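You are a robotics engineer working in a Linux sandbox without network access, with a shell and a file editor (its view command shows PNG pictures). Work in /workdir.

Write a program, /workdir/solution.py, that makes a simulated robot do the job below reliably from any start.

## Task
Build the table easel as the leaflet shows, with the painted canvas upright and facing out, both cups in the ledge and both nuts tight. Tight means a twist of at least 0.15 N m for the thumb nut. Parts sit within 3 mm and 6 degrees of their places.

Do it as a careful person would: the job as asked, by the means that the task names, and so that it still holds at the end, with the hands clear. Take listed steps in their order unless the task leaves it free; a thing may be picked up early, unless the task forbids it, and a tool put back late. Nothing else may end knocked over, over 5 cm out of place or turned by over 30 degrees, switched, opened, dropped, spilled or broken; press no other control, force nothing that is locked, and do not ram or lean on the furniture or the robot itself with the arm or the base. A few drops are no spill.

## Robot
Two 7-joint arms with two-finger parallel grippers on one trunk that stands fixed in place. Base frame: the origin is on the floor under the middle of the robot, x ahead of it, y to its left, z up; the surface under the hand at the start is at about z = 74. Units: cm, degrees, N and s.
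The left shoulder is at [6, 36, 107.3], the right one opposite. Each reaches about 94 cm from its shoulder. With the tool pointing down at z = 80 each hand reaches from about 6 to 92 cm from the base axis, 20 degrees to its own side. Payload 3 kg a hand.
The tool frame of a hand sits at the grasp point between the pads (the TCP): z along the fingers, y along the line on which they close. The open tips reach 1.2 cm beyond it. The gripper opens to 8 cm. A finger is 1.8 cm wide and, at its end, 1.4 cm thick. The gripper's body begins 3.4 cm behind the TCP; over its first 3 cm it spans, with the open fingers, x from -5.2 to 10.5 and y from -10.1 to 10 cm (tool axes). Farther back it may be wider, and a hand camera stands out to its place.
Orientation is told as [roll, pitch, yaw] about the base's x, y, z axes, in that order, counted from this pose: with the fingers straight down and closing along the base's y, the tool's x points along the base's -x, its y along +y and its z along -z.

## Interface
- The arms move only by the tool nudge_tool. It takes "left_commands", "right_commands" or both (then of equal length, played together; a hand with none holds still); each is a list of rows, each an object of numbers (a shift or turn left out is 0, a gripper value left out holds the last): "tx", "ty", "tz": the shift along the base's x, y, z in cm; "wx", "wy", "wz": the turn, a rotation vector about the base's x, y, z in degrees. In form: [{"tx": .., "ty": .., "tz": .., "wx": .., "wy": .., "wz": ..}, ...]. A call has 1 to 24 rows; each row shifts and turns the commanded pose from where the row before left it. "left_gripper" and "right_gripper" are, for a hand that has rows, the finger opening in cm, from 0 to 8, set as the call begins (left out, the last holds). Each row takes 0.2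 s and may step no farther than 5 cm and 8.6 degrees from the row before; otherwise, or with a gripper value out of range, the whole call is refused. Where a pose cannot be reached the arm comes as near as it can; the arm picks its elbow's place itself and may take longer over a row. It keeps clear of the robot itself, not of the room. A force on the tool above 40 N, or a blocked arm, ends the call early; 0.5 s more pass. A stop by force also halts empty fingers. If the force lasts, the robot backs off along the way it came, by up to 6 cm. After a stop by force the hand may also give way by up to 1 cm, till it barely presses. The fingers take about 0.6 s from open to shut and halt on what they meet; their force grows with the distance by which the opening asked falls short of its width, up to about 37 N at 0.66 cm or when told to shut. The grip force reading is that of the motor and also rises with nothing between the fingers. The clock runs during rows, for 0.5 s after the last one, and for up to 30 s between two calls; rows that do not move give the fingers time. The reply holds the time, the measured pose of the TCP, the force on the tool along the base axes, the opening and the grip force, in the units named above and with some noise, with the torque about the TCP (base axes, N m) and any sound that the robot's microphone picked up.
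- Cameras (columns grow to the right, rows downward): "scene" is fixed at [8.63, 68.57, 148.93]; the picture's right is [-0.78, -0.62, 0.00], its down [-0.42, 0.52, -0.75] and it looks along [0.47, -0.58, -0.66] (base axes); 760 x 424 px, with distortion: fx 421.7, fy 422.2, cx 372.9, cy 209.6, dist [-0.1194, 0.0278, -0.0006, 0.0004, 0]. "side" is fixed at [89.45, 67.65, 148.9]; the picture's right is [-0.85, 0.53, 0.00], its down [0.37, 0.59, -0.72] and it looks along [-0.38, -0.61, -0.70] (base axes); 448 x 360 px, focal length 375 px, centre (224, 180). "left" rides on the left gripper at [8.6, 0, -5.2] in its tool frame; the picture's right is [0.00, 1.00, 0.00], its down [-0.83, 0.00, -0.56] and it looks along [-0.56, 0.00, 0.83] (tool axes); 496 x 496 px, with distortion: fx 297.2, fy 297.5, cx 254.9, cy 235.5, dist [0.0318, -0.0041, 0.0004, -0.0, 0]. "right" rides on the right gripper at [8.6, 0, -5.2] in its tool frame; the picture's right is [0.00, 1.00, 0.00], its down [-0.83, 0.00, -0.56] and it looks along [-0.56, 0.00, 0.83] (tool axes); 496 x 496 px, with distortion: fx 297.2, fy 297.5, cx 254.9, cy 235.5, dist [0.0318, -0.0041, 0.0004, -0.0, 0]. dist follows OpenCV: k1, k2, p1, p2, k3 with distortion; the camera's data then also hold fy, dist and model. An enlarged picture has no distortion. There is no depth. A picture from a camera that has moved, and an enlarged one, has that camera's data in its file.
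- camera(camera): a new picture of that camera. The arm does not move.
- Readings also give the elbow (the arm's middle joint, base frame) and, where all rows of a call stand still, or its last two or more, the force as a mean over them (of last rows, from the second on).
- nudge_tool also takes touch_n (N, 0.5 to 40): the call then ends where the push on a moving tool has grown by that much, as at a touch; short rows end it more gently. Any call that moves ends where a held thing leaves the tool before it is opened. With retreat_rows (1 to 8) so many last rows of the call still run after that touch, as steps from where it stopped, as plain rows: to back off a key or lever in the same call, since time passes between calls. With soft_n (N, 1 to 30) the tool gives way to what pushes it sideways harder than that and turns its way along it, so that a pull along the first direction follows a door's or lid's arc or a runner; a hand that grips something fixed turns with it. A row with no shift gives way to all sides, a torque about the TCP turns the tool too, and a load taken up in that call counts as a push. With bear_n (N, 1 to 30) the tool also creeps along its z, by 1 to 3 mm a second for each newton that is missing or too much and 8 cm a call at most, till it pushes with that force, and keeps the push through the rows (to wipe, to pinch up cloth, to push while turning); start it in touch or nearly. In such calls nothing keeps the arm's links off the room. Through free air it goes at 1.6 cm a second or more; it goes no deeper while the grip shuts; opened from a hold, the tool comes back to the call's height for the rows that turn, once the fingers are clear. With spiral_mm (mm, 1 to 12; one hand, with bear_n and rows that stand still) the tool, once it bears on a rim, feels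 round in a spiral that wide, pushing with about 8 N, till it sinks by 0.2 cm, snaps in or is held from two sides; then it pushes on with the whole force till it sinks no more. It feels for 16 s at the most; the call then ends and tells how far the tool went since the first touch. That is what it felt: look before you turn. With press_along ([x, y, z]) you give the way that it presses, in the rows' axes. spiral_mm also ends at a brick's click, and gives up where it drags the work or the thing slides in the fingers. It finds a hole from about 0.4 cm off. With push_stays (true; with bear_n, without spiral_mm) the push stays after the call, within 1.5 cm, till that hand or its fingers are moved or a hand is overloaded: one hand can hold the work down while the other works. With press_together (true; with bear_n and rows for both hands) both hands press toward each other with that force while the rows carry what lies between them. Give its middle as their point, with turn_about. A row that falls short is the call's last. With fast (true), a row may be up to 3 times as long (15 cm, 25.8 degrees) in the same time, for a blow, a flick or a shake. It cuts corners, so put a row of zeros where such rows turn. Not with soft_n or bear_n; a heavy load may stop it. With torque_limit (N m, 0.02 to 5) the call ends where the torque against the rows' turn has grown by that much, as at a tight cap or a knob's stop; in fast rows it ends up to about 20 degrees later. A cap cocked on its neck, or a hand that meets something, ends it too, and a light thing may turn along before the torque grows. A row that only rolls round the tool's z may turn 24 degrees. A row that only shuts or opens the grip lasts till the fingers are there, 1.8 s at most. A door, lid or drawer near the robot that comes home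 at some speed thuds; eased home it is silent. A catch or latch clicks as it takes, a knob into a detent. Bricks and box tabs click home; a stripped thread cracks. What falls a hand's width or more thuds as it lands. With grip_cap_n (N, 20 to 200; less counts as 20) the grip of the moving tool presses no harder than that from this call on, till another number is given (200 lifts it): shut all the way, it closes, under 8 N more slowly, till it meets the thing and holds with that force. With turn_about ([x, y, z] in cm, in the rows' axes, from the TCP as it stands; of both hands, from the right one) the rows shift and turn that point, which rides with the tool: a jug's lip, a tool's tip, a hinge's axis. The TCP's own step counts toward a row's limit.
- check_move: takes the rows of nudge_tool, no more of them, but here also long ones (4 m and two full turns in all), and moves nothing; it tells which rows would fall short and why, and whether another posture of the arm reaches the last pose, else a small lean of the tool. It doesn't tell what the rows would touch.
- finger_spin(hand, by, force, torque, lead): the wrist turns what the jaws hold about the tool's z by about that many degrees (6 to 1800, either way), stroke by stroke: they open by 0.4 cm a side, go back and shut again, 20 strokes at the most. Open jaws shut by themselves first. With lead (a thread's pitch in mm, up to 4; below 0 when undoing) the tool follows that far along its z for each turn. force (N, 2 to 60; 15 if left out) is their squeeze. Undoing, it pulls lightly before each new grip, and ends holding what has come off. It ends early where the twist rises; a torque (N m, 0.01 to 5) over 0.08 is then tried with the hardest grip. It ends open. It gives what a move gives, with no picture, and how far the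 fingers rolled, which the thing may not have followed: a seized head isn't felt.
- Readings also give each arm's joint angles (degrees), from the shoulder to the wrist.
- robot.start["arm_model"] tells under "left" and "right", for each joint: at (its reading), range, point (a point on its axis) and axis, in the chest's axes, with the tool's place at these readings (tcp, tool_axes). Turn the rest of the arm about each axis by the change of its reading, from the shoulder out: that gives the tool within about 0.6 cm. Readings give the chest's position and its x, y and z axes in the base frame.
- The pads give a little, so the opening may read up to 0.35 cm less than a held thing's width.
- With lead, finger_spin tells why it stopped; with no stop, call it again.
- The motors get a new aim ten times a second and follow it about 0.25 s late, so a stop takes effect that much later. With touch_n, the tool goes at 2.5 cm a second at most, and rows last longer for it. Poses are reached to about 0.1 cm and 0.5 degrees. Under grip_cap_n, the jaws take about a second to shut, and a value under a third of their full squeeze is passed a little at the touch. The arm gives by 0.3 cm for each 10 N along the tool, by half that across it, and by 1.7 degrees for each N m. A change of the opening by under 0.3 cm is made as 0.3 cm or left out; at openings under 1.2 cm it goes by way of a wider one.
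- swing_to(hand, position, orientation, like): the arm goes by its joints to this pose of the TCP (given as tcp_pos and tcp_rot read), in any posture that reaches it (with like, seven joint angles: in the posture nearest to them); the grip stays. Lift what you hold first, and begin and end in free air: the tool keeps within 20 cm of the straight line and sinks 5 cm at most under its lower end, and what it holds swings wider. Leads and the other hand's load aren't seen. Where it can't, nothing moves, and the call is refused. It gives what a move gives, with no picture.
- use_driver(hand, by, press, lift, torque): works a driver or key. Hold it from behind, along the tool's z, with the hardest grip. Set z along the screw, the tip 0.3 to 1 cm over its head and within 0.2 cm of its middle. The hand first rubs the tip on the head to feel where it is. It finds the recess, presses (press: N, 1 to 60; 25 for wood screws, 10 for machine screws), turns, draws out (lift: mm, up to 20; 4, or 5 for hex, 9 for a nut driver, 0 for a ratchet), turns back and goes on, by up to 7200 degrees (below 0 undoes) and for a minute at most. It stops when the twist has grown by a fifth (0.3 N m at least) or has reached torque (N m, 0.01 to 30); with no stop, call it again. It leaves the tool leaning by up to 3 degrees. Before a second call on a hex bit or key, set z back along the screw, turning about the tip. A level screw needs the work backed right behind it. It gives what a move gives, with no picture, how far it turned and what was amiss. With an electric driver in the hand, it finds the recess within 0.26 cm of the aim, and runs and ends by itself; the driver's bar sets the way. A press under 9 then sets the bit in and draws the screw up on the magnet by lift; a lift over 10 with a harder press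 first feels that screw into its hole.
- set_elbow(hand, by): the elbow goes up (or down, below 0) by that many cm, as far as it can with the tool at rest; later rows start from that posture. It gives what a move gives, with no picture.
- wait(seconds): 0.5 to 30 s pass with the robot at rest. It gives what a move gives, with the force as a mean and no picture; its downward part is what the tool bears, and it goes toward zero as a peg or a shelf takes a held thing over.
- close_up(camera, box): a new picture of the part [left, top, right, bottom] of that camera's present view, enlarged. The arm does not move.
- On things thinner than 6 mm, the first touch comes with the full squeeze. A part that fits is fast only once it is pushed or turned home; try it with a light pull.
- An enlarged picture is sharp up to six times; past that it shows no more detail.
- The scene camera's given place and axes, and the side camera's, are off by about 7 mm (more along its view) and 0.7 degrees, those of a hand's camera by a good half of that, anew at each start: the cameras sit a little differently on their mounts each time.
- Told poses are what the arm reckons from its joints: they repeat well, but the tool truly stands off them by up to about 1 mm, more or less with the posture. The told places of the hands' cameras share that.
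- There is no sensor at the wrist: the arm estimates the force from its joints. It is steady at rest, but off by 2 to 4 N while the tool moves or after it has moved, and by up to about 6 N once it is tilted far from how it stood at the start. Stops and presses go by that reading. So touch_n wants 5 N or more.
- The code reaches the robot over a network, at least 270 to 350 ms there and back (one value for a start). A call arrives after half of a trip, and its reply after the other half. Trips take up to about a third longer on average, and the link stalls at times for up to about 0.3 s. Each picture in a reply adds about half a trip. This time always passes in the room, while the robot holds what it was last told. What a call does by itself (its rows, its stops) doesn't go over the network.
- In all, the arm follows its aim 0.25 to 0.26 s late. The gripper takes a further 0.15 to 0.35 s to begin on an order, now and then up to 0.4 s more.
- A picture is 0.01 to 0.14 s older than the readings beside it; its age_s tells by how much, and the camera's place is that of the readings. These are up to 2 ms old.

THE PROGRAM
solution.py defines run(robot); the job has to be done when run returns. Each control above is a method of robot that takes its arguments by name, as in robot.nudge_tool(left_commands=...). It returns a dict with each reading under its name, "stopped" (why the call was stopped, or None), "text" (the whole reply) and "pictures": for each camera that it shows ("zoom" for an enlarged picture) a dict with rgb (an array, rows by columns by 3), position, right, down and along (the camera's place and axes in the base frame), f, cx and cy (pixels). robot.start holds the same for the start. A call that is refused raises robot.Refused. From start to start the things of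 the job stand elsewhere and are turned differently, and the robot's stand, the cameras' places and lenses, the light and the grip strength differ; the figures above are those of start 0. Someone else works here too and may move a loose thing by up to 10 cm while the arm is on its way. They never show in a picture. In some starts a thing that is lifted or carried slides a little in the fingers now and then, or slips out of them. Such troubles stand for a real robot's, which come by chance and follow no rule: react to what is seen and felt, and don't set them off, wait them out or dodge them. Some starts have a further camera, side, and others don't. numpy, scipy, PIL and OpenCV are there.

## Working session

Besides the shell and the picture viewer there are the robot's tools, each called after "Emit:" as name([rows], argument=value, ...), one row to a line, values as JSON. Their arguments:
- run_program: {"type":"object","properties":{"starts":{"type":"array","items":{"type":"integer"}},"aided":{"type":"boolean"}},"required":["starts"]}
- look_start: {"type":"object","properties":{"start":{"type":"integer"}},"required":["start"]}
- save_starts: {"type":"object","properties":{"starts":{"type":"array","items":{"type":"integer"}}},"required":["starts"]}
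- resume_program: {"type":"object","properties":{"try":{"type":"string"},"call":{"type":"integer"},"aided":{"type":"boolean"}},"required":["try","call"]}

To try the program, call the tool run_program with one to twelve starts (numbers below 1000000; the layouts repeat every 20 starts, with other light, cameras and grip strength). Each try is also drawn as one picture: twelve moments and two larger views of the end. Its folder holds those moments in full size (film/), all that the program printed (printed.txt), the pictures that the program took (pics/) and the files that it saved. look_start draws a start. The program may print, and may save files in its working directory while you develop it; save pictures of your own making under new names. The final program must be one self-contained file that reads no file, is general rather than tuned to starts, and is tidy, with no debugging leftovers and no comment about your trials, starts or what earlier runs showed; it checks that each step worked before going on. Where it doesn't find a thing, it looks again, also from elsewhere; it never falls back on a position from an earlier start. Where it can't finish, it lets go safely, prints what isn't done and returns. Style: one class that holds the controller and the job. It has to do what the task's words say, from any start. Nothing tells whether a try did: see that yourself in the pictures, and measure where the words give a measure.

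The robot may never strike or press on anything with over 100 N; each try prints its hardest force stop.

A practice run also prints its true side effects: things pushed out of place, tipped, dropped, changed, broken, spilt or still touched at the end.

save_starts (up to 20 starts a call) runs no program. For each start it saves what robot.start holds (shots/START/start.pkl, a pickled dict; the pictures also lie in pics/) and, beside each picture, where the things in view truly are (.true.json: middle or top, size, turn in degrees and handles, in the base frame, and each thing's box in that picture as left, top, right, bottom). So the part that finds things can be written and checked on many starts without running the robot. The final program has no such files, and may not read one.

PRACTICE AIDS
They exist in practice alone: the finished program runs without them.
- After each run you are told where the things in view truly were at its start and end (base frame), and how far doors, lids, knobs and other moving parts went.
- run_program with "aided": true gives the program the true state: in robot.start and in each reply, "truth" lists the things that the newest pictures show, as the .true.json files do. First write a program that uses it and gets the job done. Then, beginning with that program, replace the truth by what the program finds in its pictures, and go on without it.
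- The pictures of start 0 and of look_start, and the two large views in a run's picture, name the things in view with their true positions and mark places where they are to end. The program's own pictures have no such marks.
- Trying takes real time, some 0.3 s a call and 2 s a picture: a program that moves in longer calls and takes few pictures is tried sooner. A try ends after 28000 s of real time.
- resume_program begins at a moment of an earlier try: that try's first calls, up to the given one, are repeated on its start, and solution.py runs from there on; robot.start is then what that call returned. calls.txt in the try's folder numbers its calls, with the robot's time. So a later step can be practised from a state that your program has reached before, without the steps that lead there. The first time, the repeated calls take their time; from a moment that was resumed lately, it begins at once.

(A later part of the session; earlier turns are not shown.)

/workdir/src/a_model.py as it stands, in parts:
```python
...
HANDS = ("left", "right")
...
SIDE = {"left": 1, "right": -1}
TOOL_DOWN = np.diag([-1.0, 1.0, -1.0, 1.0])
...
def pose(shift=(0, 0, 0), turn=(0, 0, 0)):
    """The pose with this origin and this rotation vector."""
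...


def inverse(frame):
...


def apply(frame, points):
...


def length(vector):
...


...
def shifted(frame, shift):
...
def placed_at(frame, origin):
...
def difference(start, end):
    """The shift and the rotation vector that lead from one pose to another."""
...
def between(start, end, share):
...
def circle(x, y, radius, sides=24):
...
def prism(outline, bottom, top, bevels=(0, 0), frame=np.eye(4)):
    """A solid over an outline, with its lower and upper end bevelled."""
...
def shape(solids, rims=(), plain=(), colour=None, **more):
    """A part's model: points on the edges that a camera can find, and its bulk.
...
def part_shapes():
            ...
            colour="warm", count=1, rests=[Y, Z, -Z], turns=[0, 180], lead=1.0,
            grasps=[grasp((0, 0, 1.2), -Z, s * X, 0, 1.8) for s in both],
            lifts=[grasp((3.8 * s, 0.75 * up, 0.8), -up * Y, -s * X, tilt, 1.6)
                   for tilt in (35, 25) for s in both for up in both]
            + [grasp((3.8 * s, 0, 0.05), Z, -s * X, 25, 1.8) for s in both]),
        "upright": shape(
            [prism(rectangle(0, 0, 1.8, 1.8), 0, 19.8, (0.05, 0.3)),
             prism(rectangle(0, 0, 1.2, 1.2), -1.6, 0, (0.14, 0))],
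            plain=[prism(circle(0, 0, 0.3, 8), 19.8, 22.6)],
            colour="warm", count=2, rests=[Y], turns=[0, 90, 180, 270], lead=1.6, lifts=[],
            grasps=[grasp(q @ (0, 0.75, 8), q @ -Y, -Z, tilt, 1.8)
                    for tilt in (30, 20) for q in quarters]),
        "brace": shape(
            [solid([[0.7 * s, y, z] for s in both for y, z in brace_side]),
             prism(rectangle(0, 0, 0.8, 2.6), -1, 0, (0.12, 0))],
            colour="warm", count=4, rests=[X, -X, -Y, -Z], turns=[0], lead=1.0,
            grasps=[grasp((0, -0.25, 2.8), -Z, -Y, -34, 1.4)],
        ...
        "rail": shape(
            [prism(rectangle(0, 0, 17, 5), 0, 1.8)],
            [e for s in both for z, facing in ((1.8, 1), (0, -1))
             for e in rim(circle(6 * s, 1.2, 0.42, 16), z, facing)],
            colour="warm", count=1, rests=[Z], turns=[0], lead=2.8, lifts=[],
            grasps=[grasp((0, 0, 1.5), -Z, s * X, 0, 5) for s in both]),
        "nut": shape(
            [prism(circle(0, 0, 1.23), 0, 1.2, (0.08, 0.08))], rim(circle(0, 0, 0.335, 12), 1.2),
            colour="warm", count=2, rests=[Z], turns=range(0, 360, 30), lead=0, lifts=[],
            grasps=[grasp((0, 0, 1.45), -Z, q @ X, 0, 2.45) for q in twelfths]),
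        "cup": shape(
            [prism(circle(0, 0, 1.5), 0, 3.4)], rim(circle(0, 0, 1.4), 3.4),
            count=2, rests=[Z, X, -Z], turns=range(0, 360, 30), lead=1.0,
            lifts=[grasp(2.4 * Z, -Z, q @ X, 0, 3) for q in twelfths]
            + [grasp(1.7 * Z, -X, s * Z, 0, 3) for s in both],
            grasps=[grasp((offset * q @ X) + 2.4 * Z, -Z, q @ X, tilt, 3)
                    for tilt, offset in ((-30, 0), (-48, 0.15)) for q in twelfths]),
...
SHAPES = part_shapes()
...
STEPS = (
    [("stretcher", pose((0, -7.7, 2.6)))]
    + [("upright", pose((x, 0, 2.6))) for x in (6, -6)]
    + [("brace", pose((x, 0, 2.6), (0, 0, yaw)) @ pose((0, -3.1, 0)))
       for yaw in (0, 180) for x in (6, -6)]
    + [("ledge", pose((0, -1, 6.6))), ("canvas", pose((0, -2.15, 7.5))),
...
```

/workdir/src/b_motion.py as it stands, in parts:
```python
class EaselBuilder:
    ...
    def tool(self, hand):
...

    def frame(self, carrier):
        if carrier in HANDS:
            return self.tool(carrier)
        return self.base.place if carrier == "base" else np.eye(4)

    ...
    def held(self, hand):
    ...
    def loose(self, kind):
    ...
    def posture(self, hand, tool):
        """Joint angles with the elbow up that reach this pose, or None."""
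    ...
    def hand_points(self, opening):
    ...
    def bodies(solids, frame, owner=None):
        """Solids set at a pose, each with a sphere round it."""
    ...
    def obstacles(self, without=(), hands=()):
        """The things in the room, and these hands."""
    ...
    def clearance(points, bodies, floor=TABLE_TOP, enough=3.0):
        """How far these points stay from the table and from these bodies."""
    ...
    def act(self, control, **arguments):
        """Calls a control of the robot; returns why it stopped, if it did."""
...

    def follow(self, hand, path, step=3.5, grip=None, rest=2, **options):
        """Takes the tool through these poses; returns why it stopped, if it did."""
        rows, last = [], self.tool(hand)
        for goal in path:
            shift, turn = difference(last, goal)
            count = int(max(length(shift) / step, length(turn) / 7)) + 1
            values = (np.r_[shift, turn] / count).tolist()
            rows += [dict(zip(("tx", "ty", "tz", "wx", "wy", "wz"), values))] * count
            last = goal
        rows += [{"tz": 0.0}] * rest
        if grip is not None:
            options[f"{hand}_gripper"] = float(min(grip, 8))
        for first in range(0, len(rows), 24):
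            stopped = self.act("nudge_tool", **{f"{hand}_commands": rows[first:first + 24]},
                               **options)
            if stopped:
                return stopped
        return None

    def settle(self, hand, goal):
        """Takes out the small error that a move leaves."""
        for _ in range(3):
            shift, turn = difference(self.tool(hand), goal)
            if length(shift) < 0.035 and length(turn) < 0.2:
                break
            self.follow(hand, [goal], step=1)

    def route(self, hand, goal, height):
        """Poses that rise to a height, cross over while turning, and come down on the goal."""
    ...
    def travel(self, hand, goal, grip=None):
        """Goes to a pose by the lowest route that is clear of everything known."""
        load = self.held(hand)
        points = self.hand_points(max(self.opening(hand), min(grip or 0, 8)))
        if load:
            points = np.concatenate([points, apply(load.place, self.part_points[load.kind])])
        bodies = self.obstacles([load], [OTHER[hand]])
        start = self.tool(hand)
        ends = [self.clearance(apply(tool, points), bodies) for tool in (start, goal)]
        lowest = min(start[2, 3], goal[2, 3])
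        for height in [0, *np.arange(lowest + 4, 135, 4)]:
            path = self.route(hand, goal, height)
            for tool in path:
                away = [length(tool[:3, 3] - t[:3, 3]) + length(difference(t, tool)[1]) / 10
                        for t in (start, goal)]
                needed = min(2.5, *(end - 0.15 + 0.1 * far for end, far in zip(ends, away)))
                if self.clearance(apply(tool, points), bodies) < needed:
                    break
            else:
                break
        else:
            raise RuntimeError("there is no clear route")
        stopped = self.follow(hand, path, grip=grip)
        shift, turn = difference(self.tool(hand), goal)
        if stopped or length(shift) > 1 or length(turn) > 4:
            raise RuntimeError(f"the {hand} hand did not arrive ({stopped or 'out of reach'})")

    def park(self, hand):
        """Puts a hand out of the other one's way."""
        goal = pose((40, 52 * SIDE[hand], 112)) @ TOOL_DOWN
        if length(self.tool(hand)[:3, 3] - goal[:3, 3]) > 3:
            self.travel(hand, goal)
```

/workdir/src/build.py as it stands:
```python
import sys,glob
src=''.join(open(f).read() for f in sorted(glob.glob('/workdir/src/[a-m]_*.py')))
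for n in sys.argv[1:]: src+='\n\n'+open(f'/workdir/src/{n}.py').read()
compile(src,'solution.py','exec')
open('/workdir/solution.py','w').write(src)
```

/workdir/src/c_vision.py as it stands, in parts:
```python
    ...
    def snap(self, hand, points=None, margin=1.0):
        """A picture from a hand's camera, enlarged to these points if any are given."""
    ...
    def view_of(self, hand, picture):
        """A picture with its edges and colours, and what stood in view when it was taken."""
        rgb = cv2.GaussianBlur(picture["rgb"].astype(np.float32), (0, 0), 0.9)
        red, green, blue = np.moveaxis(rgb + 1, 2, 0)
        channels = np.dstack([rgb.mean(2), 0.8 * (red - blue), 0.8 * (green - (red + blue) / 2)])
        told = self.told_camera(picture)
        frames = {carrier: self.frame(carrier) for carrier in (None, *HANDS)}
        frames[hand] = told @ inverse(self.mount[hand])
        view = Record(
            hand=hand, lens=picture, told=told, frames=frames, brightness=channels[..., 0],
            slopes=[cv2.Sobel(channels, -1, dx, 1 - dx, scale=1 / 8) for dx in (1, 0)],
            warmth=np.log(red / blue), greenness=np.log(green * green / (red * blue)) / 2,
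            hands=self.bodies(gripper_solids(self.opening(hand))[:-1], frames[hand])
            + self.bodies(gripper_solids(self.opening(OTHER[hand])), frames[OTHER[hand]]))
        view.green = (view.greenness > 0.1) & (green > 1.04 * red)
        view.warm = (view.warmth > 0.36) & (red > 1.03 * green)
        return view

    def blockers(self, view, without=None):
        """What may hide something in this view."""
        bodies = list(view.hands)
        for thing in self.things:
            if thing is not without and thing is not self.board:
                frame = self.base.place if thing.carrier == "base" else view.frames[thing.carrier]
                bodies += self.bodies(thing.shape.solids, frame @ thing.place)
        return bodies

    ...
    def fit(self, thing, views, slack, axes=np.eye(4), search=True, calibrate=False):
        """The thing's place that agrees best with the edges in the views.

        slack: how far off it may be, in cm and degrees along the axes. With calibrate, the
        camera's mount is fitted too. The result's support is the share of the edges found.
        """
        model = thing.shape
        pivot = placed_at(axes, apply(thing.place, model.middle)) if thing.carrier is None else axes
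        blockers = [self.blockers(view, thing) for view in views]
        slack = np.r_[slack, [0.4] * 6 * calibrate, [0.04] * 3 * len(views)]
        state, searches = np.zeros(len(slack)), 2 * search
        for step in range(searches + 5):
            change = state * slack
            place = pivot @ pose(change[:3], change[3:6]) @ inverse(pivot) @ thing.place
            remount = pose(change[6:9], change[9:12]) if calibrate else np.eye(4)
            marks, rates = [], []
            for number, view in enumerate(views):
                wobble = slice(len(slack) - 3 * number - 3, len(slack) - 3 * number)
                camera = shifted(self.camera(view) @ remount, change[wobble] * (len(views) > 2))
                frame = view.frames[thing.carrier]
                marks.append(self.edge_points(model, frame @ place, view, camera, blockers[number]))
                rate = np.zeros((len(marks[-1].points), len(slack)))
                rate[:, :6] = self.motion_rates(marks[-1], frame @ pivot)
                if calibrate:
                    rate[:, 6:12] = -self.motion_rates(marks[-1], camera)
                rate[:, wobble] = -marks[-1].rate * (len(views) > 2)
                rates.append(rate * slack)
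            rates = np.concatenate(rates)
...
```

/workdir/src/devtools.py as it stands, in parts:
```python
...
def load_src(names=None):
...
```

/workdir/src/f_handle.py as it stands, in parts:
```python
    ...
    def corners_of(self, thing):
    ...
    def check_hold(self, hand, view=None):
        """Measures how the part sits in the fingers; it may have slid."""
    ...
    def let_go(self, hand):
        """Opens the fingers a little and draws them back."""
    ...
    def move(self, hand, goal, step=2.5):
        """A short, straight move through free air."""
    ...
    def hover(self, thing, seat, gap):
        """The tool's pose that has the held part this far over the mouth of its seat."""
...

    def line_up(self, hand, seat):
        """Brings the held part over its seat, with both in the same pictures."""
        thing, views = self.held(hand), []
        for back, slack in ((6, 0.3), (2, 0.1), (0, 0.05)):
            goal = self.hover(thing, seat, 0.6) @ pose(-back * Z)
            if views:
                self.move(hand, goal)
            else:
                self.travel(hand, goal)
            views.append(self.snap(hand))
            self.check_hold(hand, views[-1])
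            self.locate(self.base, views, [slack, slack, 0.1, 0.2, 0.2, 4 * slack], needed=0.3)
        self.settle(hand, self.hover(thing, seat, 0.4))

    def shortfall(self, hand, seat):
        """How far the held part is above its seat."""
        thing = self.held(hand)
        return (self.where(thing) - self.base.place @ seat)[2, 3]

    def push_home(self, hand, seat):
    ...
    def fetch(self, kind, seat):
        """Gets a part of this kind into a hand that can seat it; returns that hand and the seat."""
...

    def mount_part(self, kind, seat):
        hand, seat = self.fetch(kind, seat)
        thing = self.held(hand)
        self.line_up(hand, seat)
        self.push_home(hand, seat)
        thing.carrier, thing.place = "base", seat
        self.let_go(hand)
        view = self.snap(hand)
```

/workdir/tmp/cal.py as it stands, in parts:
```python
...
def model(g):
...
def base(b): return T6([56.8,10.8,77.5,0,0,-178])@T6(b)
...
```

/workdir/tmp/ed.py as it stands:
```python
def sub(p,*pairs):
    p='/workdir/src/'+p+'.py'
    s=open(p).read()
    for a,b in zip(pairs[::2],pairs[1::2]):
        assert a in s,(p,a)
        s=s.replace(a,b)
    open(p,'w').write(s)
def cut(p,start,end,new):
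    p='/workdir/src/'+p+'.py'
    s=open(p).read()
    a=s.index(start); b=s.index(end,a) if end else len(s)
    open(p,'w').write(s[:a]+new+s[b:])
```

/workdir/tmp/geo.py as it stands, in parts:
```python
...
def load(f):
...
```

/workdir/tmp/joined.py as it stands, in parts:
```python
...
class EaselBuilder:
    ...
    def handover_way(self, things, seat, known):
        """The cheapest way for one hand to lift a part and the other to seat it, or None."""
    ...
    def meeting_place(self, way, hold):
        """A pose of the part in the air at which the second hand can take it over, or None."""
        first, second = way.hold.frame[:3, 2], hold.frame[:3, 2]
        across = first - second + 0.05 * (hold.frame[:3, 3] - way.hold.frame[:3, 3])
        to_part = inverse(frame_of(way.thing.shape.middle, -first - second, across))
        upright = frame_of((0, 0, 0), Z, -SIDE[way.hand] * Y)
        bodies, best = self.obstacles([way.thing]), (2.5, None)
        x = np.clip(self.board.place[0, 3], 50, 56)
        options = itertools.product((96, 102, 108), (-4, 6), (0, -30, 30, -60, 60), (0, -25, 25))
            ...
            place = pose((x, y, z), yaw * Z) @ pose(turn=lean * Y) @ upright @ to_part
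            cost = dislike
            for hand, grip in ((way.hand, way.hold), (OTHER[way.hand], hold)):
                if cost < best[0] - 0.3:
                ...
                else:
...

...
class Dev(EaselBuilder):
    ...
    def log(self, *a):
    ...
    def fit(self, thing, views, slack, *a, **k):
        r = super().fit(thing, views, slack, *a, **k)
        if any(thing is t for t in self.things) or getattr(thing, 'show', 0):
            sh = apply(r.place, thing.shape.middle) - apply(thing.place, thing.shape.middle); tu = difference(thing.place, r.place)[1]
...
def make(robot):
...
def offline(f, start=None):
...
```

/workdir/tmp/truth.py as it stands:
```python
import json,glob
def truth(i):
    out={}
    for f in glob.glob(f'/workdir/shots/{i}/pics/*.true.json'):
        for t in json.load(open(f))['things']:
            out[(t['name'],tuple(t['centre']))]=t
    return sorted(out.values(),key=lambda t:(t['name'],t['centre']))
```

```bash
cd /workdir && tail -4 runs/013_start10/calls.txt; python3 - <<'E'
import pickle
hand,pic,st=pickle.load(open('/workdir/runs/013_start10/v246.pkl','rb'))
_,lens=pickle.load(open('/workdir/runs/013_start10/state_4.pkl','rb'))
pickle.dump((pickle.loads(st),lens),open('/workdir/tmp/st.pkl','wb'))
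E
cat > src/x_t.py <<'E'
def run(robot):
    b=make(robot)
    th=b.held('right')
    goal=b.hover(th,STEPS[4][1],0.6)@pose(-6*Z)
    print(goal, b.readings['right_joint angles'])
    orig=b.follow
    def follow(hand,path,**k):
        print([p[:3,3].round().tolist() for p in path[::3]])
        rows,last=[],b.tool(hand)
        for g in path[1::2]+[path[-1]]:
            s,t=difference(last,g); last=g
            rows.append(dict(zip(("tx", "ty", "tz", "wx", "wy", "wz"),np.r_[s,t].tolist())))
        r=robot.check_move(right_commands=rows); print({k:v for k,v in r.items()})
        s=orig(hand,path,**k); print(b.readings['text'])
        return s
    b.follow=follow
    try: b.travel('right',goal)
    except RuntimeError as e: print(e)
E
echo '{"verbose":2,"state":"/workdir/tmp/st.pkl"}' > tmp/dev.json; python3 src/build.py x_dev x_t
```

```text
245 590.8 s nudge_tool
246 591.2 s close_up
247 599.7 s nudge_tool
248 604.0 s nudge_tool
```

Emit:
resume_program(try="013_start10", call=246)

```text
start 10: the program ran to its end; ended at 605 s after 3 calls; force stops 0; side effects: easel brace2 is still touched; picture: runs/014_start10/film.png
truly, at the start (base frame, cm): easel base middle [60.1, 12.1, 76.2], turned -90.0 degrees; front stretcher middle [55.6, 34.0, 75.8], turned -90.0 degrees; upright middle [45.9, 37.5, 75.8], turned -155.0 degrees; corner brace middle [47.4, -2.0, 75.6], turned -110.0 degrees; corner brace middle [47.4, -9.7, 75.6], turned -110.0 degrees; upright middle [50.9, 37.5, 75.8], turned -155.0 degrees; corner brace middle [47.5, -17.4, 75.6], turned -110.0 degrees; corner brace middle [47.5, -25.1, 75.6], turned -110.0 degrees; canvas ledge middle [73.7, 39.2, 75.7], turned 65.0 degrees; painted canvas middle [69.7,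 -9.9, 82.4], turned -90.0 degrees; clamp rail middle [61.5, -9.4, 75.8], turned -90.0 degrees; dipper cup middle [75.9, 5.8, 75.7], turned 18.0 degrees; dipper cup middle [39.0, 8.6, 75.5], turned 93.0 degrees; thumb nut middle [47.6, 5.9, 75.5], turned -43.0 degrees; thumb nut middle [55.4, 0.4, 75.5], turned -7.0 degrees; long grey parts board middle [58.1, 12.1, 75.0], turned -90.0 degrees
truly, at the end (base frame, cm): easel base middle [53.6, 14.9, 76.2], turned -90.0 degrees; front stretcher middle [45.9, 14.9, 77.8], turned 90.0 degrees; upright middle [53.6, 21.0, 88.0], turned -179.0 degrees; corner brace middle [47.4, -2.0, 75.6], turned -108.0 degrees; corner brace middle [47.4, -9.7, 75.6], turned -108.0 degrees; upright middle [53.6, 9.0, 88.0], turned -90.0 degrees; corner brace middle [49.2, 17.3, 106.1], turned 129.0 degrees; corner brace middle [50.5, 9.0, 79.0], turned 90.0 degrees; canvas ledge middle [73.7, 39.2, 75.7], turned 65.0 degrees; painted canvas middle [69.7, -9.9, 82.4], turned -90.0 degrees; clamp rail middle [61.5, -9.4, 75.8], turned -90.0 degrees; dipper cup middle [75.9, 5.8, 75.7], turned 18.0 degrees; dipper cup middle [39.0, 8.6, 75.5], turned 93.0 degrees; thumb nut middle [54.1, -5.9, 75.5], turned -42.0 degrees; thumb nut middle [54.2, -12.0, 75.5], turned -6.0 degrees; long grey parts board middle [58.1, 12.1, 75.0], turned -90.0 degrees
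[[-0.83 -0.    0.56 46.96]
 [-0.    1.   -0.   20.93]
 [-0.56 -0.   -0.83 86.96]
 [ 0.    0.    0.    1.  ]] [40.2, 14.8, -14.6, 105.6, 64.0, 70.3, -179.4]
[[56.0, 5.0, 109.0], [55.0, 6.0, 109.0], [54.0, 8.0, 109.0], [54.0, 9.0, 108.0], [53.0, 10.0, 108.0], [52.0, 11.0, 108.0], [52.0, 13.0, 108.0], [51.0, 14.0, 108.0], [50.0, 15.0, 108.0], [49.0, 17.0, 107.0], [49.0, 18.0, 107.0], [48.0, 19.0, 107.0], [47.0, 20.0, 107.0], [47.0, 21.0, 101.0], [47.0, 21.0, 93.0]]
{'stopped': None, 'text': 'right hand would fall short: row 16, 17, 18, 19, 20, 21, 22, 23 (row 16: the arm would meet the other arm; short by 1.2 cm and 12.0 degrees; no clear posture reaches the last pose from here; it does with the tool turned by [9.0, 11.0, 6.0] degrees about the base axes)', 'right hand would fall short': 'row 16, 17, 18, 19, 20, 21, 22, 23 (row 16: the arm would meet the other arm; short by 1.2 cm and 12.0 degrees; no clear posture reaches the last pose from here; it does with the tool turned by [9.0, 11.0, 6.0] degrees about the base axes)', 'pictures': {}}
clock: 604.6
left_tcp_pos: [40.14, 52.06, 111.79]
left_tcp_rot: [0.0, 0.1, -0.1]
left_wrist_force: [0.9, -0.8, -1.0]
left_moment: [0.25, 0.11, 0.16]
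left_opening: 5.46
left_finger_force: 0.0
left_joint angles: [-107.4, -74.5, 53.9, 137.5, 52.3, 100.8, -73.7]
left_elbow: [21.1, 10.19, 120.4]
right_tcp_pos: [49.06, 17.33, 107.55]
right_tcp_rot: [-5.5, -24.9, 41.5]
right_wrist_force: [-1.7, 1.1, 1.4]
right_moment: [-0.16, -0.29, -0.19]
right_opening: 1.37
right_finger_force: 28.8
right_joint angles: [-13.0, 55.3, 89.3, 102.8, -79.1, 69.8, 52.5]
right_elbow: [33.21, -33.82, 125.2]
right hand out of reach, approached as far as the arm can: row 7 (row 7: the arm would meet the other arm; short by 0.5 cm and 5.0 degrees)
right joints allow a turn about the tool's z of: [50.0, -260.0]
chest position: [-0.01, -0.0, 107.31]
chest axes: [[1.0, 0.0, 0.0001], [0.0, 1.0, -0.0001], [-0.0001, 0.0001, 1.0]]
the right hand did not arrive (out of reach)
```

```bash
cd /workdir && cat > tmp/t9.py <<'E'
import sys; sys.path.insert(0,'src')
from devtools import *
globals().update(load_src(['x_dev']))
last={}
for d in sys.argv[1:]:
  for f in sorted(glob.glob(d+'/v*.pkl')):
    b=offline(f)
    for h in HANDS:
        q=np.array(b.readings[h+'_joint angles'])
        if h not in last or np.abs(q-last[h]).max()>25:
            m=b.posture(h,b.tool(h)); last[h]=q
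            print(f[-7:-4],h[0],b.tool(h)[:3,3].round(),b.tool(h)[:3,2].round(1),q.round(),None if m is None else m.round(),np.round(b.readings[h+'_elbow']))
E
python3 tmp/t9.py runs/012_start10 runs/013_start10 | sed 's/\.\([] ]\)/\1/g; s/  */ /g'
```

```text
003 l [ 49 46 113] [-0.3 -0 -1 ] [ -3 -10 -8 118 -5 90 -10] [-12 -10 1 118 -3 89 -11] [ 8 37 140]
003 r [ 40 -52 112] [ 0 0 -1] [ -7 -34 -16 143 -9 70 -17] [-25 -33 0 143 0 70 -25] [ -5 -37 138]
005 l [ 69 38 113] [-0.3 0 -1 ] [ 1 27 -3 69 1 102 -3] [ -2 27 -0 69 -1 102 -2] [ 28 36 132]
007 l [ 49 14 113] [-0.3 0 -1 ] [ 16 -4 8 111 8 89 23] [ 25 -3 -1 111 7 89 23] [ 12 33 139]
010 l [ 40 52 112] [-0 0 -1] [ -4 -35 -18 143 -11 71 -15] [-25 -33 0 143 -0 70 -25] [ -6 38 138]
010 r [ 49 -20 113] [-0.3 0 -1 ] [ 8 -8 9 116 6 89 16] [ 19 -8 -1 116 5 89 18] [ 10 -34 140]
012 r [ 69 -26 113] [-0.3 -0 -1 ] [ 5 29 5 67 0 103 10] [ 8 28 1 67 2 102 9] [ 28 -33 131]
017 l [62 12 98] [-0.1 -0.1 -1 ] [ 13 16 9 110 9 55 77] [ 19 16 3 110 11 55 75] [ 22 31 135]
017 r [ 40 -52 112] [ 0 0 -1] [ -7 -34 -16 143 -9 70 -17] [-25 -33 -0 143 0 70 -25] [ -5 -37 138]
019 l [ 68 16 105] [-0.4 -0.3 -0.9] [ 3 37 13 67 13 98 44] [ 7 37 6 68 17 98 42] [ 31 33 127]
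021 l [58 12 94] [ 0.1 -0 -1 ] [ 11 12 14 126 -8 38 31] [ 26 12 -1 126 -3 38 27] [ 20 31 136]
023 l [62 10 98] [-0 0.3 -1 ] [ 10 24 21 100 -25 69 -48] [ 33 22 -5 101 -15 66 -54] [ 25 29 133]
025 l [62 12 96] [ 0.2 0 -1 ] [ -8 17 33 118 -22 41 -131] [ 26 14 -3 119 -8 39 -140] [ 22 34 135]
029 l [ 40 52 112] [ 0 -0 -1] [-44 -34 16 143 10 70 -34] [-25 -32 -0 143 0 70 -25] [ -0 27 138]
029 r [61 -9 98] [-0.1 0.1 -1 ] [ 11 18 13 109 7 55 80] [ 20 18 3 109 11 55 77] [ 23 -31 135]
031 r [ 68 -14 105] [-0.4 0.3 -0.9] [ 2 39 17 66 11 97 47] [ 9 38 6 66 17 98 44] [ 32 -32 127]
033 r [ 57 -10 93] [ 0.1 0 -1 ] [ 10 14 18 124 -10 38 34] [ 28 13 -1 125 -3 38 29] [ 20 -31 136]
035 r [62 -8 98] [-0 -0.3 -1 ] [ 10 26 25 98 -27 71 -44] [ 35 24 -5 99 -15 67 -52] [ 26 -29 132]
037 r [ 62 -10 96] [ 0.2 -0 -1 ] [ -10 20 38 116 -27 42 -126] [ 29 16 -3 117 -8 39 -139] [ 24 -34 135]
056 l [55 0 84] [-0 0 -1] [ -2 37 39 113 -34 42 -1] [ 36 29 -0 114 -0 37 -23] [ 30 31 129]
056 r [ 40 -52 112] [-0 0 -1] [-52 -36 23 142 14 71 -38] [-25 -32 -0 143 0 70 -25] [ 1 -24 137]
074 l [ 40 52 112] [ 0 0 -1] [-40 -33 13 143 7 70 -32] [-25 -32 -0 143 -0 69 -25] [ -1 28 138]
074 r [60 12 84] [ 0 0 -1] [ 10 57 44 82 -43 59 -28] [ 42 46 -0 84 -0 50 -49] [ 34 -25 120]
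089 l [55 26 98] [ 0 -0.2 -1 ] [-10 -1 19 135 20 45 -96] [ 8 -1 1 136 20 45 -96] [ 14 35 139]
094 l [55 41 84] [ 0 -0.4 -0.9] [-15 18 4 133 37 40 48] [-26 19 15 133 32 38 51] [ 23 40 135]
094 r [ 40 -52 112] [-0 -0 -1] [-53 -36 24 143 14 71 -38] [-25 -33 0 143 -0 70 -25] [ 1 -24 137]
104 l [54 -2 99] [-0.4 -0.7 -0.6] [ -18 28 49 112 39 56 -172] [ 13 20 14 111 54 65 -180] [ 27 36 133]
106 r [ 58 -10 102] [-0.2 0.7 -0.7] [-36 20 54 117 38 60 36] [ 7 13 7 115 51 68 28] [ 22 -40 136]
116 l [ 40 52 112] [-0 -0 -1] [-64 -39 33 142 21 73 -44] [-25 -32 -0 143 0 69 -25] [ 4 21 136]
119 r [46 15 85] [ 0 -0 -1] [ 19 41 36 104 -33 47 -18] [ 52 34 -0 105 -1 41 -38] [ 29 -23 127]
135 l [51 36 83] [ 0 0.5 -0.9] [-110 -27 121 145 -13 28 -65] [ 23 15 -16 142 -45 38 -43] [ 19 21 134]
135 r [ 40 -52 112] [-0 0 -1] [-33 -32 7 143 4 70 -29] [-25 -32 0 143 0 70 -25] [ -2 -30 138]
144 l [54 10 92] [ 0 -0.9 -0.5] [-124 -18 138 133 92 67 -142] [ -0 14 17 133 83 53 -141] [ 19 26 135]
135 l [51 36 83] [-0 0.5 -0.9] [-110 -27 121 145 -14 28 -65] [ 23 15 -16 142 -45 38 -43] [ 19 21 134]
144 l [54 15 91] [ 0 -0.9 -0.5] [-130 -19 138 134 88 70 -145] [ -5 14 14 135 79 56 -143] [ 20 27 135]
158 l [46 36 83] [ 0 0.5 -0.9] [-85 -46 109 152 34 30 -97] [ 17 9 -10 150 -51 38 -36] [ 12 11 127]
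168 l [59 21 91] [-0.9 -0 -0.5] [-145 -63 137 61 36 130 -184] [ 9 54 4 64 9 121 -166] [ 35 23 116]
183 l [ 48 -23 84] [-0 -0.2 -1 ] [-79 -69 115 89 79 64 -74] [ 49 43 6 94 6 35 -42] [ 8 4 116]
192 l [ 56 7 108] [-0.2 -0.8 -0.6] [ -97 -28 101 113 76 94 -129] [ 13 8 3 115 56 73 -122] [ 16 21 135]
195 r [ 58 -1 114] [-0.3 0.8 -0.6] [ 9 12 11 102 55 76 -176] [ 13 12 7 102 56 77 -177] [ 20 -32 136]
205 l [ 40 52 112] [ 0 -0 -1] [-100 -65 53 139 46 93 -68] [-25 -32 -0 143 0 69 -25] [ 17 11 125]
208 r [47 9 87] [ 0.6 0 -0.8] [ 9 32 44 122 -87 44 116] [ 86 29 -38 126 -45 14 96] [ 27 -27 131]
224 l [ 47 -15 84] [-0 -0.2 -1 ] [-68 -82 98 104 97 79 -84] [ 43 34 7 110 8 28 -48] [ 2 4 110]
224 r [ 40 -52 112] [-0 -0 -1] [ -6 -34 -16 143 -10 71 -17] [-25 -33 0 143 -0 70 -25] [ -5 -37 138]
233 l [ 56 7 108] [-0.2 -0.8 -0.6] [ -94 -41 92 113 86 106 -130] [ 13 7 3 115 57 73 -121] [ 16 16 131]
236 r [ 58 -1 114] [-0.3 0.8 -0.6] [ 36 13 -19 102 60 80 -178] [ 14 12 7 102 56 76 -176] [ 19 -29 136]
246 l [ 40 52 112] [-0 -0 -1] [-107 -75 54 138 52 101 -74] [-25 -32 -0 143 -0 69 -25] [ 21 10 120]
```

```bash
cd /workdir && PYTHONPATH=tmp python3 - <<'E'
from ed import *
cut('b_motion','    def follow(self','    def settle(','''    def rows(self, hand, path, step=np.inf, turn_step=np.inf):
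        """The shifts and turns that take the tool through these poses."""
        rows, last = [], self.tool(hand)
        for goal in path:
            shift, turn = difference(last, goal)
            count = int(max(length(shift) / step, length(turn) / turn_step)) + 1
            values = (np.r_[shift, turn] / count).tolist()
            rows += [dict(zip(("tx", "ty", "tz", "wx", "wy", "wz"), values))] * count
            last = goal
        return rows

    def follow(self, hand, path, step=3.5, grip=None, rest=2, **options):
        """Takes the tool through these poses; returns why it stopped, if it did."""
        rows = self.rows(hand, path, step, 7) + [{"tz": 0.0}] * rest
        if grip is not None:
            options[f"{hand}_gripper"] = float(min(grip, 8))
        for first in range(0, len(rows), 24):
            stopped = self.act("nudge_tool", **{f"{hand}_commands": rows[first:first + 24]},
                               **options)
            if stopped:
                return stopped
        return None

    def can_follow(self, hand, path):
        rows = self.rows(hand, path[::-(len(path) // 24 + 1)][::-1])
        return "would fall short" not in self.robot.check_move(**{f"{hand}_commands": rows})["text"]

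''')
sub('b_motion','''                    break
            else:
                break
        else:
            raise RuntimeError("there is no clear route")''','''                    break
            else:
                if self.can_follow(hand, path):
                    break
        else:
            raise RuntimeError(f"the {hand} hand has no clear route")''')
cut('b_motion','    def park(self',None,'''    def park(self, hand):
        """Puts a hand out of the other one's way, with its elbow up."""
        position, yaw = (58, 58 * SIDE[hand], 112), 20 * SIDE[hand]
        goal = pose(position, yaw * Z) @ TOOL_DOWN
        if length(self.tool(hand)[:3, 3] - position) > 3:
            self.travel(hand, goal)
        joints = self.posture(hand, goal)
        if np.abs(joints - self.readings[f"{hand}_joint angles"]).max() > 20:
            self.act("swing_to", hand=hand, position=list(position), orientation=[0, 0, yaw],
                     like=joints.tolist())
''')
sub('x_dev','''    def shortfall(''','''    def can_follow(self, hand, path):
        ok = super().can_follow(hand, path)
        if not ok: self.log('  cannot follow', hand, 'to', path[-1][:3, 3].round(), 'top %.0f' % max(p[2, 3] for p in path), getattr(self.robot, 'last', {}).get('text', '')[:200])
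        return ok
    def shortfall(''')
E
cat > tmp/log.sh <<'E'
#!/bin/bash
# log.sh RUN [grep pattern]
f=$(ls -d /workdir/runs/$1* | tail -1)/printed.txt
sed 's/stopped in row.*as the tool got/TOUCH/; s/  */ /g; s/\[ /[/g' $f | grep -E "${2:-.}" | cut -c1-${3:-220}
E
chmod +x tmp/log.sh
echo '{"verbose":2,"last":10}' > tmp/dev.json; python3 src/build.py x_dev x_run1
```

```text
(no output)
```

Emit:
run_program(starts=[10])

```text
start 10: the program ran to its end; ended at 851 s after 414 calls; force stops 0; side effects: easel ledge is still touched; picture: runs/015_start10/film.png
truly, at the start (base frame, cm): easel base middle [60.1, 12.1, 76.2], turned -90.0 degrees; front stretcher middle [55.6, 34.0, 75.8], turned -90.0 degrees; upright middle [45.9, 37.5, 75.8], turned -155.0 degrees; corner brace middle [47.4, -2.0, 75.6], turned -110.0 degrees; corner brace middle [47.4, -9.7, 75.6], turned -110.0 degrees; upright middle [50.9, 37.5, 75.8], turned -155.0 degrees; corner brace middle [47.5, -17.4, 75.6], turned -110.0 degrees; corner brace middle [47.5, -25.1, 75.6], turned -110.0 degrees; canvas ledge middle [73.7, 39.2, 75.7], turned 65.0 degrees; painted canvas middle [69.7, -9.9, 82.4], turned -90.0 degrees; clamp rail middle [61.5, -9.4, 75.8], turned -90.0 degrees; dipper cup middle [75.9, 5.8, 75.7], turned 18.0 degrees; dipper cup middle [39.0, 8.6, 75.5], turned 93.0 degrees; thumb nut middle [47.6, 5.9, 75.5], turned -43.0 degrees; thumb nut middle [55.4, 0.4, 75.5], turned -7.0 degrees; long grey parts board middle [58.1, 12.1, 75.0], turned -90.0 degrees
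truly, at the end (base frame, cm): easel base middle [53.6, 14.9, 76.2], turned -89.0 degrees; front stretcher middle [46.0, 14.8, 77.8], turned 91.0 degrees; upright middle [53.6, 20.9, 88.0], turned -179.0 degrees; corner brace middle [56.7, 20.9, 79.0], turned -89.0 degrees; corner brace middle [56.9, 8.9, 79.0], turned -90.0 degrees; upright middle [53.7, 8.9, 88.0], turned -90.0 degrees; corner brace middle [50.4, 20.9, 79.0], turned 90.0 degrees; corner brace middle [50.5, 8.8, 79.0], turned 90.0 degrees; canvas ledge middle [73.7, 39.2, 79.7], turned 65.0 degrees; painted canvas middle [69.7, -9.9, 82.4], turned -90.0 degrees; clamp rail middle [61.5, -9.4, 75.8], turned -90.0 degrees; dipper cup middle [75.9, 5.8, 75.7], turned 18.0 degrees; dipper cup middle [39.0, 8.6, 75.5], turned 93.0 degrees; thumb nut middle [54.2, -11.9, 75.5], turned -45.0 degrees; thumb nut middle [54.2, -6.1, 75.5], turned -8.0 degrees; long grey parts board middle [58.1, 12.1, 75.0], turned -90.0 degrees
3]
[377]   fit brace@right v377 sup [0.9  0.98] n=63 d [-0.03  0.1  -0.  ] [ 0.3  0.1 -0. ] sd [0.02 0.   0.02]
[379]   nudge_tool left {'touch_n': 8} -> None F [0.2, 0.1, -1.5] at [ 56.68  -3.11 108.62] op 2.97
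[386]   fit brace@left v386 sup [0.98] n=44 d [-0.02 -0.03  0.03] [-0.3  0.8  0.1] sd [0.01 0.01 0.01]
[390]   fit brace@left v390 sup [0.69] n=31 d [-0.04 -0.01  0.02] [ 0. -1.  0.] sd [0.02 0.01 0.01]
[390]   fit base@None v390 sup [0.78] n=68 d [-0.02 -0.03 -0.02] [-0.3  0.   0. ] sd [0.02 0.01 0.01]
[392]   fit brace@left v392 sup [0.77] n=34 d [ 0.03  0.   -0.02] [ 0.   0.4 -0. ] sd [0.02 0.01 0.02]
[392]   fit base@None v392 sup [0.76 0.83] n=135 d [ 0.01 -0.    0.03] [-0.  0.  0.] sd [0.01 0.   0.01]
[394]   fit brace@left v394 sup [0.74] n=33 d [ 0.01 -0.   -0.01] [-0.   0.3 -0. ] sd [0.02 0.01 0.02]
[394]   fit base@None v394 sup [0.77 0.84 0.82] n=194 d [-0.01 -0.01  0.  ] [0. 0. 0.] sd [0.02 0.02 0.02]
[397]   shortfall 1.46
[398]   nudge_tool left {'touch_n': 8} -> stopped in row 10 (left hand): the force on the tool changed by as much as was asked; the commanded pose now lies on the row's line, as far along as the tool got F [-0.5, -1.8, -0.9] at [56.8  20.85 80.37] op 1.37
[398]   shortfall 0.09
[399]   nudge_tool left {'bear_n': 20, 'press_along': [0, 0, -1]} -> None F [-7.3, 0.9, 18.9] at [56.8  20.82 80.35] op 1.37
[399]   shortfall 0.06
== 7 at call 402 cpu 69
[403] take ledge left at [73.7 39.1 76.4] z [-0.1  0.  -1. ] x [-0.42 -0.9   0.04]
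[407]   fit ledge@None v407 sup [1.] n=156 d [0.05 0.05 0.06] [-0.2  0.1  0.1] sd [0.   0.01 0.01]
[409]   fit ledge@None v409 sup [1. 1.] n=313 d [-0.   -0.01  0.01] [0.1 0.  0. ] sd [0.   0.   0.01]
[411]   nudge_tool left {'touch_n': 8} -> None F [-0.1, -1.0, -1.1] at [73.66 39.18 76.47] op 7.2
[414]   fit ledge@left v414 sup [0.99] n=95 d [ 0.   -0.05 -0.  ] [ 0.2 -0.1 -0.3] sd [0. 0. 0.]
Traceback (most recent call last):
  File "solution.py", line 1391, in run
    b.mount_part(kind, seat); b.checkpoint(str(i + 1))
    ~~~~~~~~~~~~^^^^^^^^^^^^
  File "solution.py", line 1237, in mount_part
    hand, seat = self.fetch(kind, seat)
                 ~~~~~~~~~~^^^^^^^^^^^^
  File "solution.py", line 1231, in fetch
    self.travel(way.hand, way.meeting @ inverse(way.thing.place))
    ~~~~~~~~~~~^^^^^^^^^^^^^^^^^^^^^^^^^^^^^^^^^^^^^^^^^^^^^^^^^^
  File "solution.py", line 538, in travel
    raise RuntimeError(f"the {hand} hand has no clear route")
RuntimeError: the left hand has no clear route
```

```bash
cd /workdir && tmp/log.sh 015 "cannot|spiral|==|shortfall 0.[2-9]|stopped" 260 | head -40; cat > tmp/t10.py <<'E'
import sys; sys.path.insert(0,'src')
from devtools import *
globals().update(load_src(['x_dev']))
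b=offline('runs/015_start10/state_7.pkl')
w=b.handover_way(b.loose('ledge'),STEPS[7][1],{})
print(w.meeting, w.meeting@w.hold.frame, w.meeting@w.second_hold.frame)
b=offline('runs/015_start10/v414.pkl'); th=b.held('left')
goal=w.meeting@inverse(th.place)
pts=apply(th.place,b.part_points['ledge']); bodies=b.obstacles([th],['right'])
print(b.clearance(apply(goal,pts),bodies))
for t in b.route('left',goal,116)[::2]: print(t[:3,3],'%.1f %.1f'%(b.clearance(apply(t,pts),bodies),b.clearance(apply(t,b.hand_points(5.6)),bodies)))
E
python3 tmp/t10.py
```

```text
== -1 at call 57 cpu 32
== 0 at call 111 cpu 37
== 1 at call 159 cpu 42
== 2 at call 187 cpu 44
== 3 at call 213 cpu 46
== 4 at call 258 cpu 52
== 5 at call 308 cpu 57
== 6 at call 354 cpu 64
== 7 at call 402 cpu 69
[[ 0.49  0.87 -0.11 56.1 ]
 [-0.85  0.5   0.19 -4.17]
 [ 0.22  0.    0.98 95.12]
 [ 0.    0.    0.    1.  ]] [[-0.49  0.87  0.11 55.92]
 [ 0.85  0.5  -0.19 -3.87]
 [-0.22  0.   -0.98 96.68]
 [ 0.    0.    0.    1.  ]] [[  0.49  -0.87  -0.11  61.09]
 [ -0.85  -0.5    0.19 -12.81]
 [ -0.22   0.    -0.98  99.08]
 [  0.     0.     0.     1.  ]]
0.19613205358627095
[73.64 39.21 83.46] 3.0 3.0
[73.64 39.21 89.38] 3.0 3.0
[73.64 39.21 95.29] 3.0 3.0
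[ 73.64  39.21 101.21] 3.0 3.0
[ 73.64  39.21 107.13] 3.0 3.0
[ 73.64  39.21 113.04] 3.0 3.0
[ 72.8   37.16 116.  ] 3.0 3.0
[ 71.11  33.05 116.  ] 3.0 3.0
[ 69.43  28.95 116.  ] 3.0 3.0
[ 67.74  24.85 116.  ] 3.0 3.0
[ 66.05  20.75 116.  ] 3.0 3.0
[ 64.36  16.64 116.  ] 3.0 3.0
[ 62.68  12.54 116.  ] 3.0 3.0
[ 60.99   8.44 116.  ] 3.0 3.0
[ 59.3    4.33 116.  ] 3.0 3.0
[ 57.61   0.23 116.  ] 3.0 3.0
[ 55.93  -3.87 116.  ] 3.0 3.0
[ 55.93  -3.87 109.56] 3.0 3.0
[ 55.93  -3.87 103.11] 1.1 3.0
[55.93 -3.87 96.67] 0.2 2.5
```

```bash
cd /workdir && PYTHONPATH=tmp python3 - <<'E'
from ed import *
sub('e_plan','''            cost = dislike
''','''            room = self.clearance(apply(place, self.part_points[way.thing.kind]), bodies, enough=4)
            cost = dislike if room >= 4 else np.inf
''')
sub('a_model','plain=[prism(circle(0, 0, 0.3, 8), 19.8, 22.6)]','plain=[prism(circle(0, 0, 0.12, 4), 19.8, 22.6)]',
 'turns=range(0, 360, 30), lead=0, lifts=[],','turns=range(0, 360, 30), lead=0.9, lifts=[],')
sub('c_vision','''                frame = self.base.place if thing.carrier == "base" else view.frames[thing.carrier]
                bodies += self.bodies(thing.shape.solids, frame @ thing.place)
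''','''                bodies += self.bodies(thing.shape.solids, self.frame(thing.carrier, view) @ thing.place)
''','frame = view.frames[thing.carrier]','frame = self.frame(thing.carrier, view)',
'frames = {carrier: self.frame(carrier) for carrier in (None, *HANDS)}','frames = {carrier: self.tool(carrier) for carrier in HANDS}',
'pivot = placed_at(axes, apply(thing.place, model.middle)) if thing.carrier is None else axes','pivot = axes if thing.carrier in HANDS else placed_at(axes, apply(thing.place, model.middle))')
sub('b_motion','''    def frame(self, carrier):
        if carrier in HANDS:
            return self.tool(carrier)
''','''    def frame(self, carrier, view=None):
        """A carrier's pose, now or when the view was taken."""
        if carrier in HANDS:
            return view.frames[carrier] if view else self.tool(carrier)
''')
cut('f_handle','    def line_up(self','    def shortfall(','''    def guides(self, kind, seat):
        """What a part has to meet, where that isn't the base itself."""
        if kind in ("canvas", "cup"):
            return [thing for thing in self.things if thing.kind == "ledge"]
        return [Record(kind="stud", shape=SHAPES["stud"], place=pose((x, 0, 2.6)), carrier="base")
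                for x in (6, -6) if kind == "rail" or kind == "nut" and x * seat[0, 3] > 0]

    def find_seat(self, kind, seat, views, slack):
        """Finds the base in the views, and corrects the seat for the play of the parts on it."""
        guides = self.guides(kind, seat)
        result = self.fit(self.base, views, [slack, slack, 0.1, 0.1, 0.1, 4 * slack])
        if result.support > 0.4 and result.found > 20:
            self.base.place = result.place
        elif not guides:
            raise RuntimeError("the base is not where it was expected")
        moves = []
        for guide in guides:
            result = self.fit(guide, views, [0.15, 0.15, 0.1, 0.01, 0.01, 0.01 * guide.shape.size])
            if result.support > 0.35:
                moves.append(result.place @ inverse(guide.place))
        if guides and not moves:
            raise RuntimeError(f"the {guides[0].kind} is not where it was expected")
        return between(moves[0], moves[-1], 0.5) @ seat if moves else seat

    def line_up(self, hand, seat):
        """Brings the held part over its seat, with both in the same pictures; returns the seat."""
        thing, views, found = self.held(hand), [], seat
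        for back, slack in ((6, 0.3), (2, 0.1), (0, 0.05)):
            aside = pose(-0.9 * min(back, 4) * Y * (thing.kind == "rail"))
            goal = self.hover(thing, aside @ found, 0.6) @ pose(-back * Z)
            if views:
                self.move(hand, goal)
            else:
                self.travel(hand, goal)
            views.append(self.snap(hand))
            self.check_hold(hand, views[-1])
            if thing.kind in ("rail", "nut") and back:
                views += [self.snap(hand, self.corners_of(stud)) for stud in self.guides(thing.kind, seat)]
            found = self.find_seat(thing.kind, seat, views, slack)
        self.settle(hand, self.hover(thing, found, 0.4))
        return found

''')
cut('f_handle','    def mount_part(self',None,'''    def screw_on(self, hand, seat):
        self.follow(hand, [shifted(self.tool(hand), -1.0 * Z)], step=0.1, touch_n=5)
        self.shortfall(hand, seat)
        self.snap(hand, self.corners_of(self.held(hand)))
        self.follow(hand, [], rest=4, bear_n=6, press_along=[0, 0, -1])
        self.shortfall(hand, seat)
        for _ in range(4):
            self.act("finger_spin", hand=hand, by=1800, lead=1, torque=0.22)
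            self.shortfall(hand, seat)
            self.snap(hand, self.corners_of(self.held(hand)))
            if "tight" in self.readings["text"]:
                break

    def mount_part(self, kind, seat):
        hand, seat = self.fetch(kind, seat)
        thing = self.held(hand)
        found = self.line_up(hand, seat)
        if kind == "nut":
            self.screw_on(hand, found)
        else:
            self.push_home(hand, found)
        thing.carrier, thing.place = "base", seat
        self.let_go(hand)
        view = self.snap(hand)
        self.find_seat(kind, seat, [view], 0.2)
        self.fit(thing, [view], [0.15, 0.15, 0.15, 1, 1, 1])
''')
sub('x_dev','''if any(thing is t for t in self.things) or getattr(thing, 'show', 0):''','''if any(thing is t for t in self.things) or thing.kind == 'stud':''')
E
echo '{"verbose":2,"first":7,"last":11,"state":"/workdir/runs/015_start10/state_7.pkl"}' > tmp/dev.json; python3 src/build.py x_dev x_run1
```

```text
(no output)
```

Emit:
resume_program(try="015_start10", call=402)

```text
start 10: the program ran to its end; ended at 886 s after 36 calls; force stops 0; side effects: easel ledge is still touched; picture: runs/016_start10/film.png
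truly, at the start (base frame, cm): easel base middle [60.1, 12.1, 76.2], turned -90.0 degrees; front stretcher middle [55.6, 34.0, 75.8], turned -90.0 degrees; upright middle [45.9, 37.5, 75.8], turned -155.0 degrees; corner brace middle [47.4, -2.0, 75.6], turned -110.0 degrees; corner brace middle [47.4, -9.7, 75.6], turned -110.0 degrees; upright middle [50.9, 37.5, 75.8], turned -155.0 degrees; corner brace middle [47.5, -17.4, 75.6], turned -110.0 degrees; corner brace middle [47.5, -25.1, 75.6], turned -110.0 degrees; canvas ledge middle [73.7, 39.2, 75.7], turned 65.0 degrees; painted canvas middle [69.7, -9.9, 82.4], turned -90.0 degrees; clamp rail middle [61.5, -9.4, 75.8], turned -90.0 degrees; dipper cup middle [75.9, 5.8, 75.7], turned 18.0 degrees; dipper cup middle [39.0, 8.6, 75.5], turned 93.0 degrees; thumb nut middle [47.6, 5.9, 75.5], turned -43.0 degrees; thumb nut middle [55.4, 0.4, 75.5], turned -7.0 degrees; long grey parts board middle [58.1, 12.1, 75.0], turned -90.0 degrees
truly, at the end (base frame, cm): easel base middle [53.6, 14.9, 76.2], turned -89.0 degrees; front stretcher middle [46.0, 14.8, 77.8], turned 91.0 degrees; upright middle [53.6, 20.9, 88.0], turned -179.0 degrees; corner brace middle [56.7, 20.9, 79.0], turned -89.0 degrees; corner brace middle [56.9, 8.9, 79.0], turned -90.0 degrees; upright middle [53.7, 8.9, 88.0], turned -90.0 degrees; corner brace middle [50.4, 20.9, 79.0], turned 90.0 degrees; corner brace middle [50.5, 8.8, 79.0], turned 90.0 degrees; canvas ledge middle [56.2, -4.1, 95.9], turned -30.0 degrees; painted canvas middle [69.7, -9.9, 82.4], turned -90.0 degrees; clamp rail middle [61.5, -9.4, 75.8], turned -90.0 degrees; dipper cup middle [75.9, 5.8, 75.7], turned 18.0 degrees; dipper cup middle [39.0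, 8.6, 75.5], turned 93.0 degrees; thumb nut middle [54.2, -11.9, 75.5], turned -45.0 degrees; thumb nut middle [54.2, -6.1, 75.5], turned -8.0 degrees; long grey parts board middle [58.1, 12.1, 75.0], turned -90.0 degrees
 58.  58. 112.] top 112 left hand would fall short: row 1, 2, 3 (row 1: the arm would meet the other arm; short by 2.7 cm and 0.0 degrees; another posture of the arm reaches the last pose)
[432]   cannot follow left to [ 58.  58. 112.] top 112 left hand would fall short: row 1, 2, 3, 4 (row 1: the arm would meet the other arm; short by 3.0 cm and 0.0 degrees; another posture of the arm reaches the last pose)
[433]   cannot follow left to [ 58.  58. 112.] top 114 left hand would fall short: row 1, 2, 3, 4 (row 1: the arm would meet the other arm; short by 3.2 cm and 0.0 degrees; another posture of the arm reaches the last pose)
[434]   cannot follow left to [ 58.  58. 112.] top 118 left hand would fall short: row 1, 2, 3, 4, 5 (row 1: the arm would meet the other arm; short by 5.7 cm and 0.0 degrees; another posture of the arm reaches the last pose)
[435]   cannot follow left to [ 58.  58. 112.] top 122 left hand would fall short: row 1, 2, 3, 4, 5, 6 (row 1: the arm would meet the other arm; short by 6.0 cm and 0.0 degrees; another posture of the arm reaches the last pose)
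[436]   cannot follow left to [ 58.  58. 112.] top 126 left hand would fall short: row 1, 2, 3, 4, 5, 6, 7 (row 1: the arm would meet the other arm; short by 3.1 cm and 0.0 degrees; another posture of the arm reaches the last pose)
[437]   cannot follow left to [ 58.  58. 112.] top 130 left hand would fall short: row 1, 2, 3, 4, 5, 6, 7, 8 (row 1: the arm would meet the other arm; short by 3.2 cm and 0.0 degrees; another posture of the arm reaches the last pose)
[438]   cannot follow left to [ 58.  58. 112.] top 134 left hand would fall short: row 1, 2, 3, 4, 5, 6, 7, 8, 9, 10 (row 1: the arm would meet the other arm; short by 6.0 cm and 0.0 degrees; another posture of the arm reaches the last pose)
rt
    hand, seat = self.fetch(kind, seat)
                 ~~~~~~~~~~^^^^^^^^^^^^
  File "solution.py", line 1262, in fetch
    self.take(OTHER[way.hand], way.thing, way.second_hold)
    ~~~~~~~~~^^^^^^^^^^^^^^^^^^^^^^^^^^^^^^^^^^^^^^^^^^^^^
  File "solution.py", line 1400, in take
    return super().take(hand, thing, hold)
           ~~~~~~~~~~~~^^^^^^^^^^^^^^^^^^^
  File "solution.py", line 1128, in take
    self.park(giver)
    ~~~~~~~~~^^^^^^^
  File "solution.py", line 550, in park
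    self.travel(hand, goal)
    ~~~~~~~~~~~^^^^^^^^^^^^
  File "solution.py", line 539, in travel
    raise RuntimeError(f"the {hand} hand has no clear route")
RuntimeError: the left hand has no clear route
```

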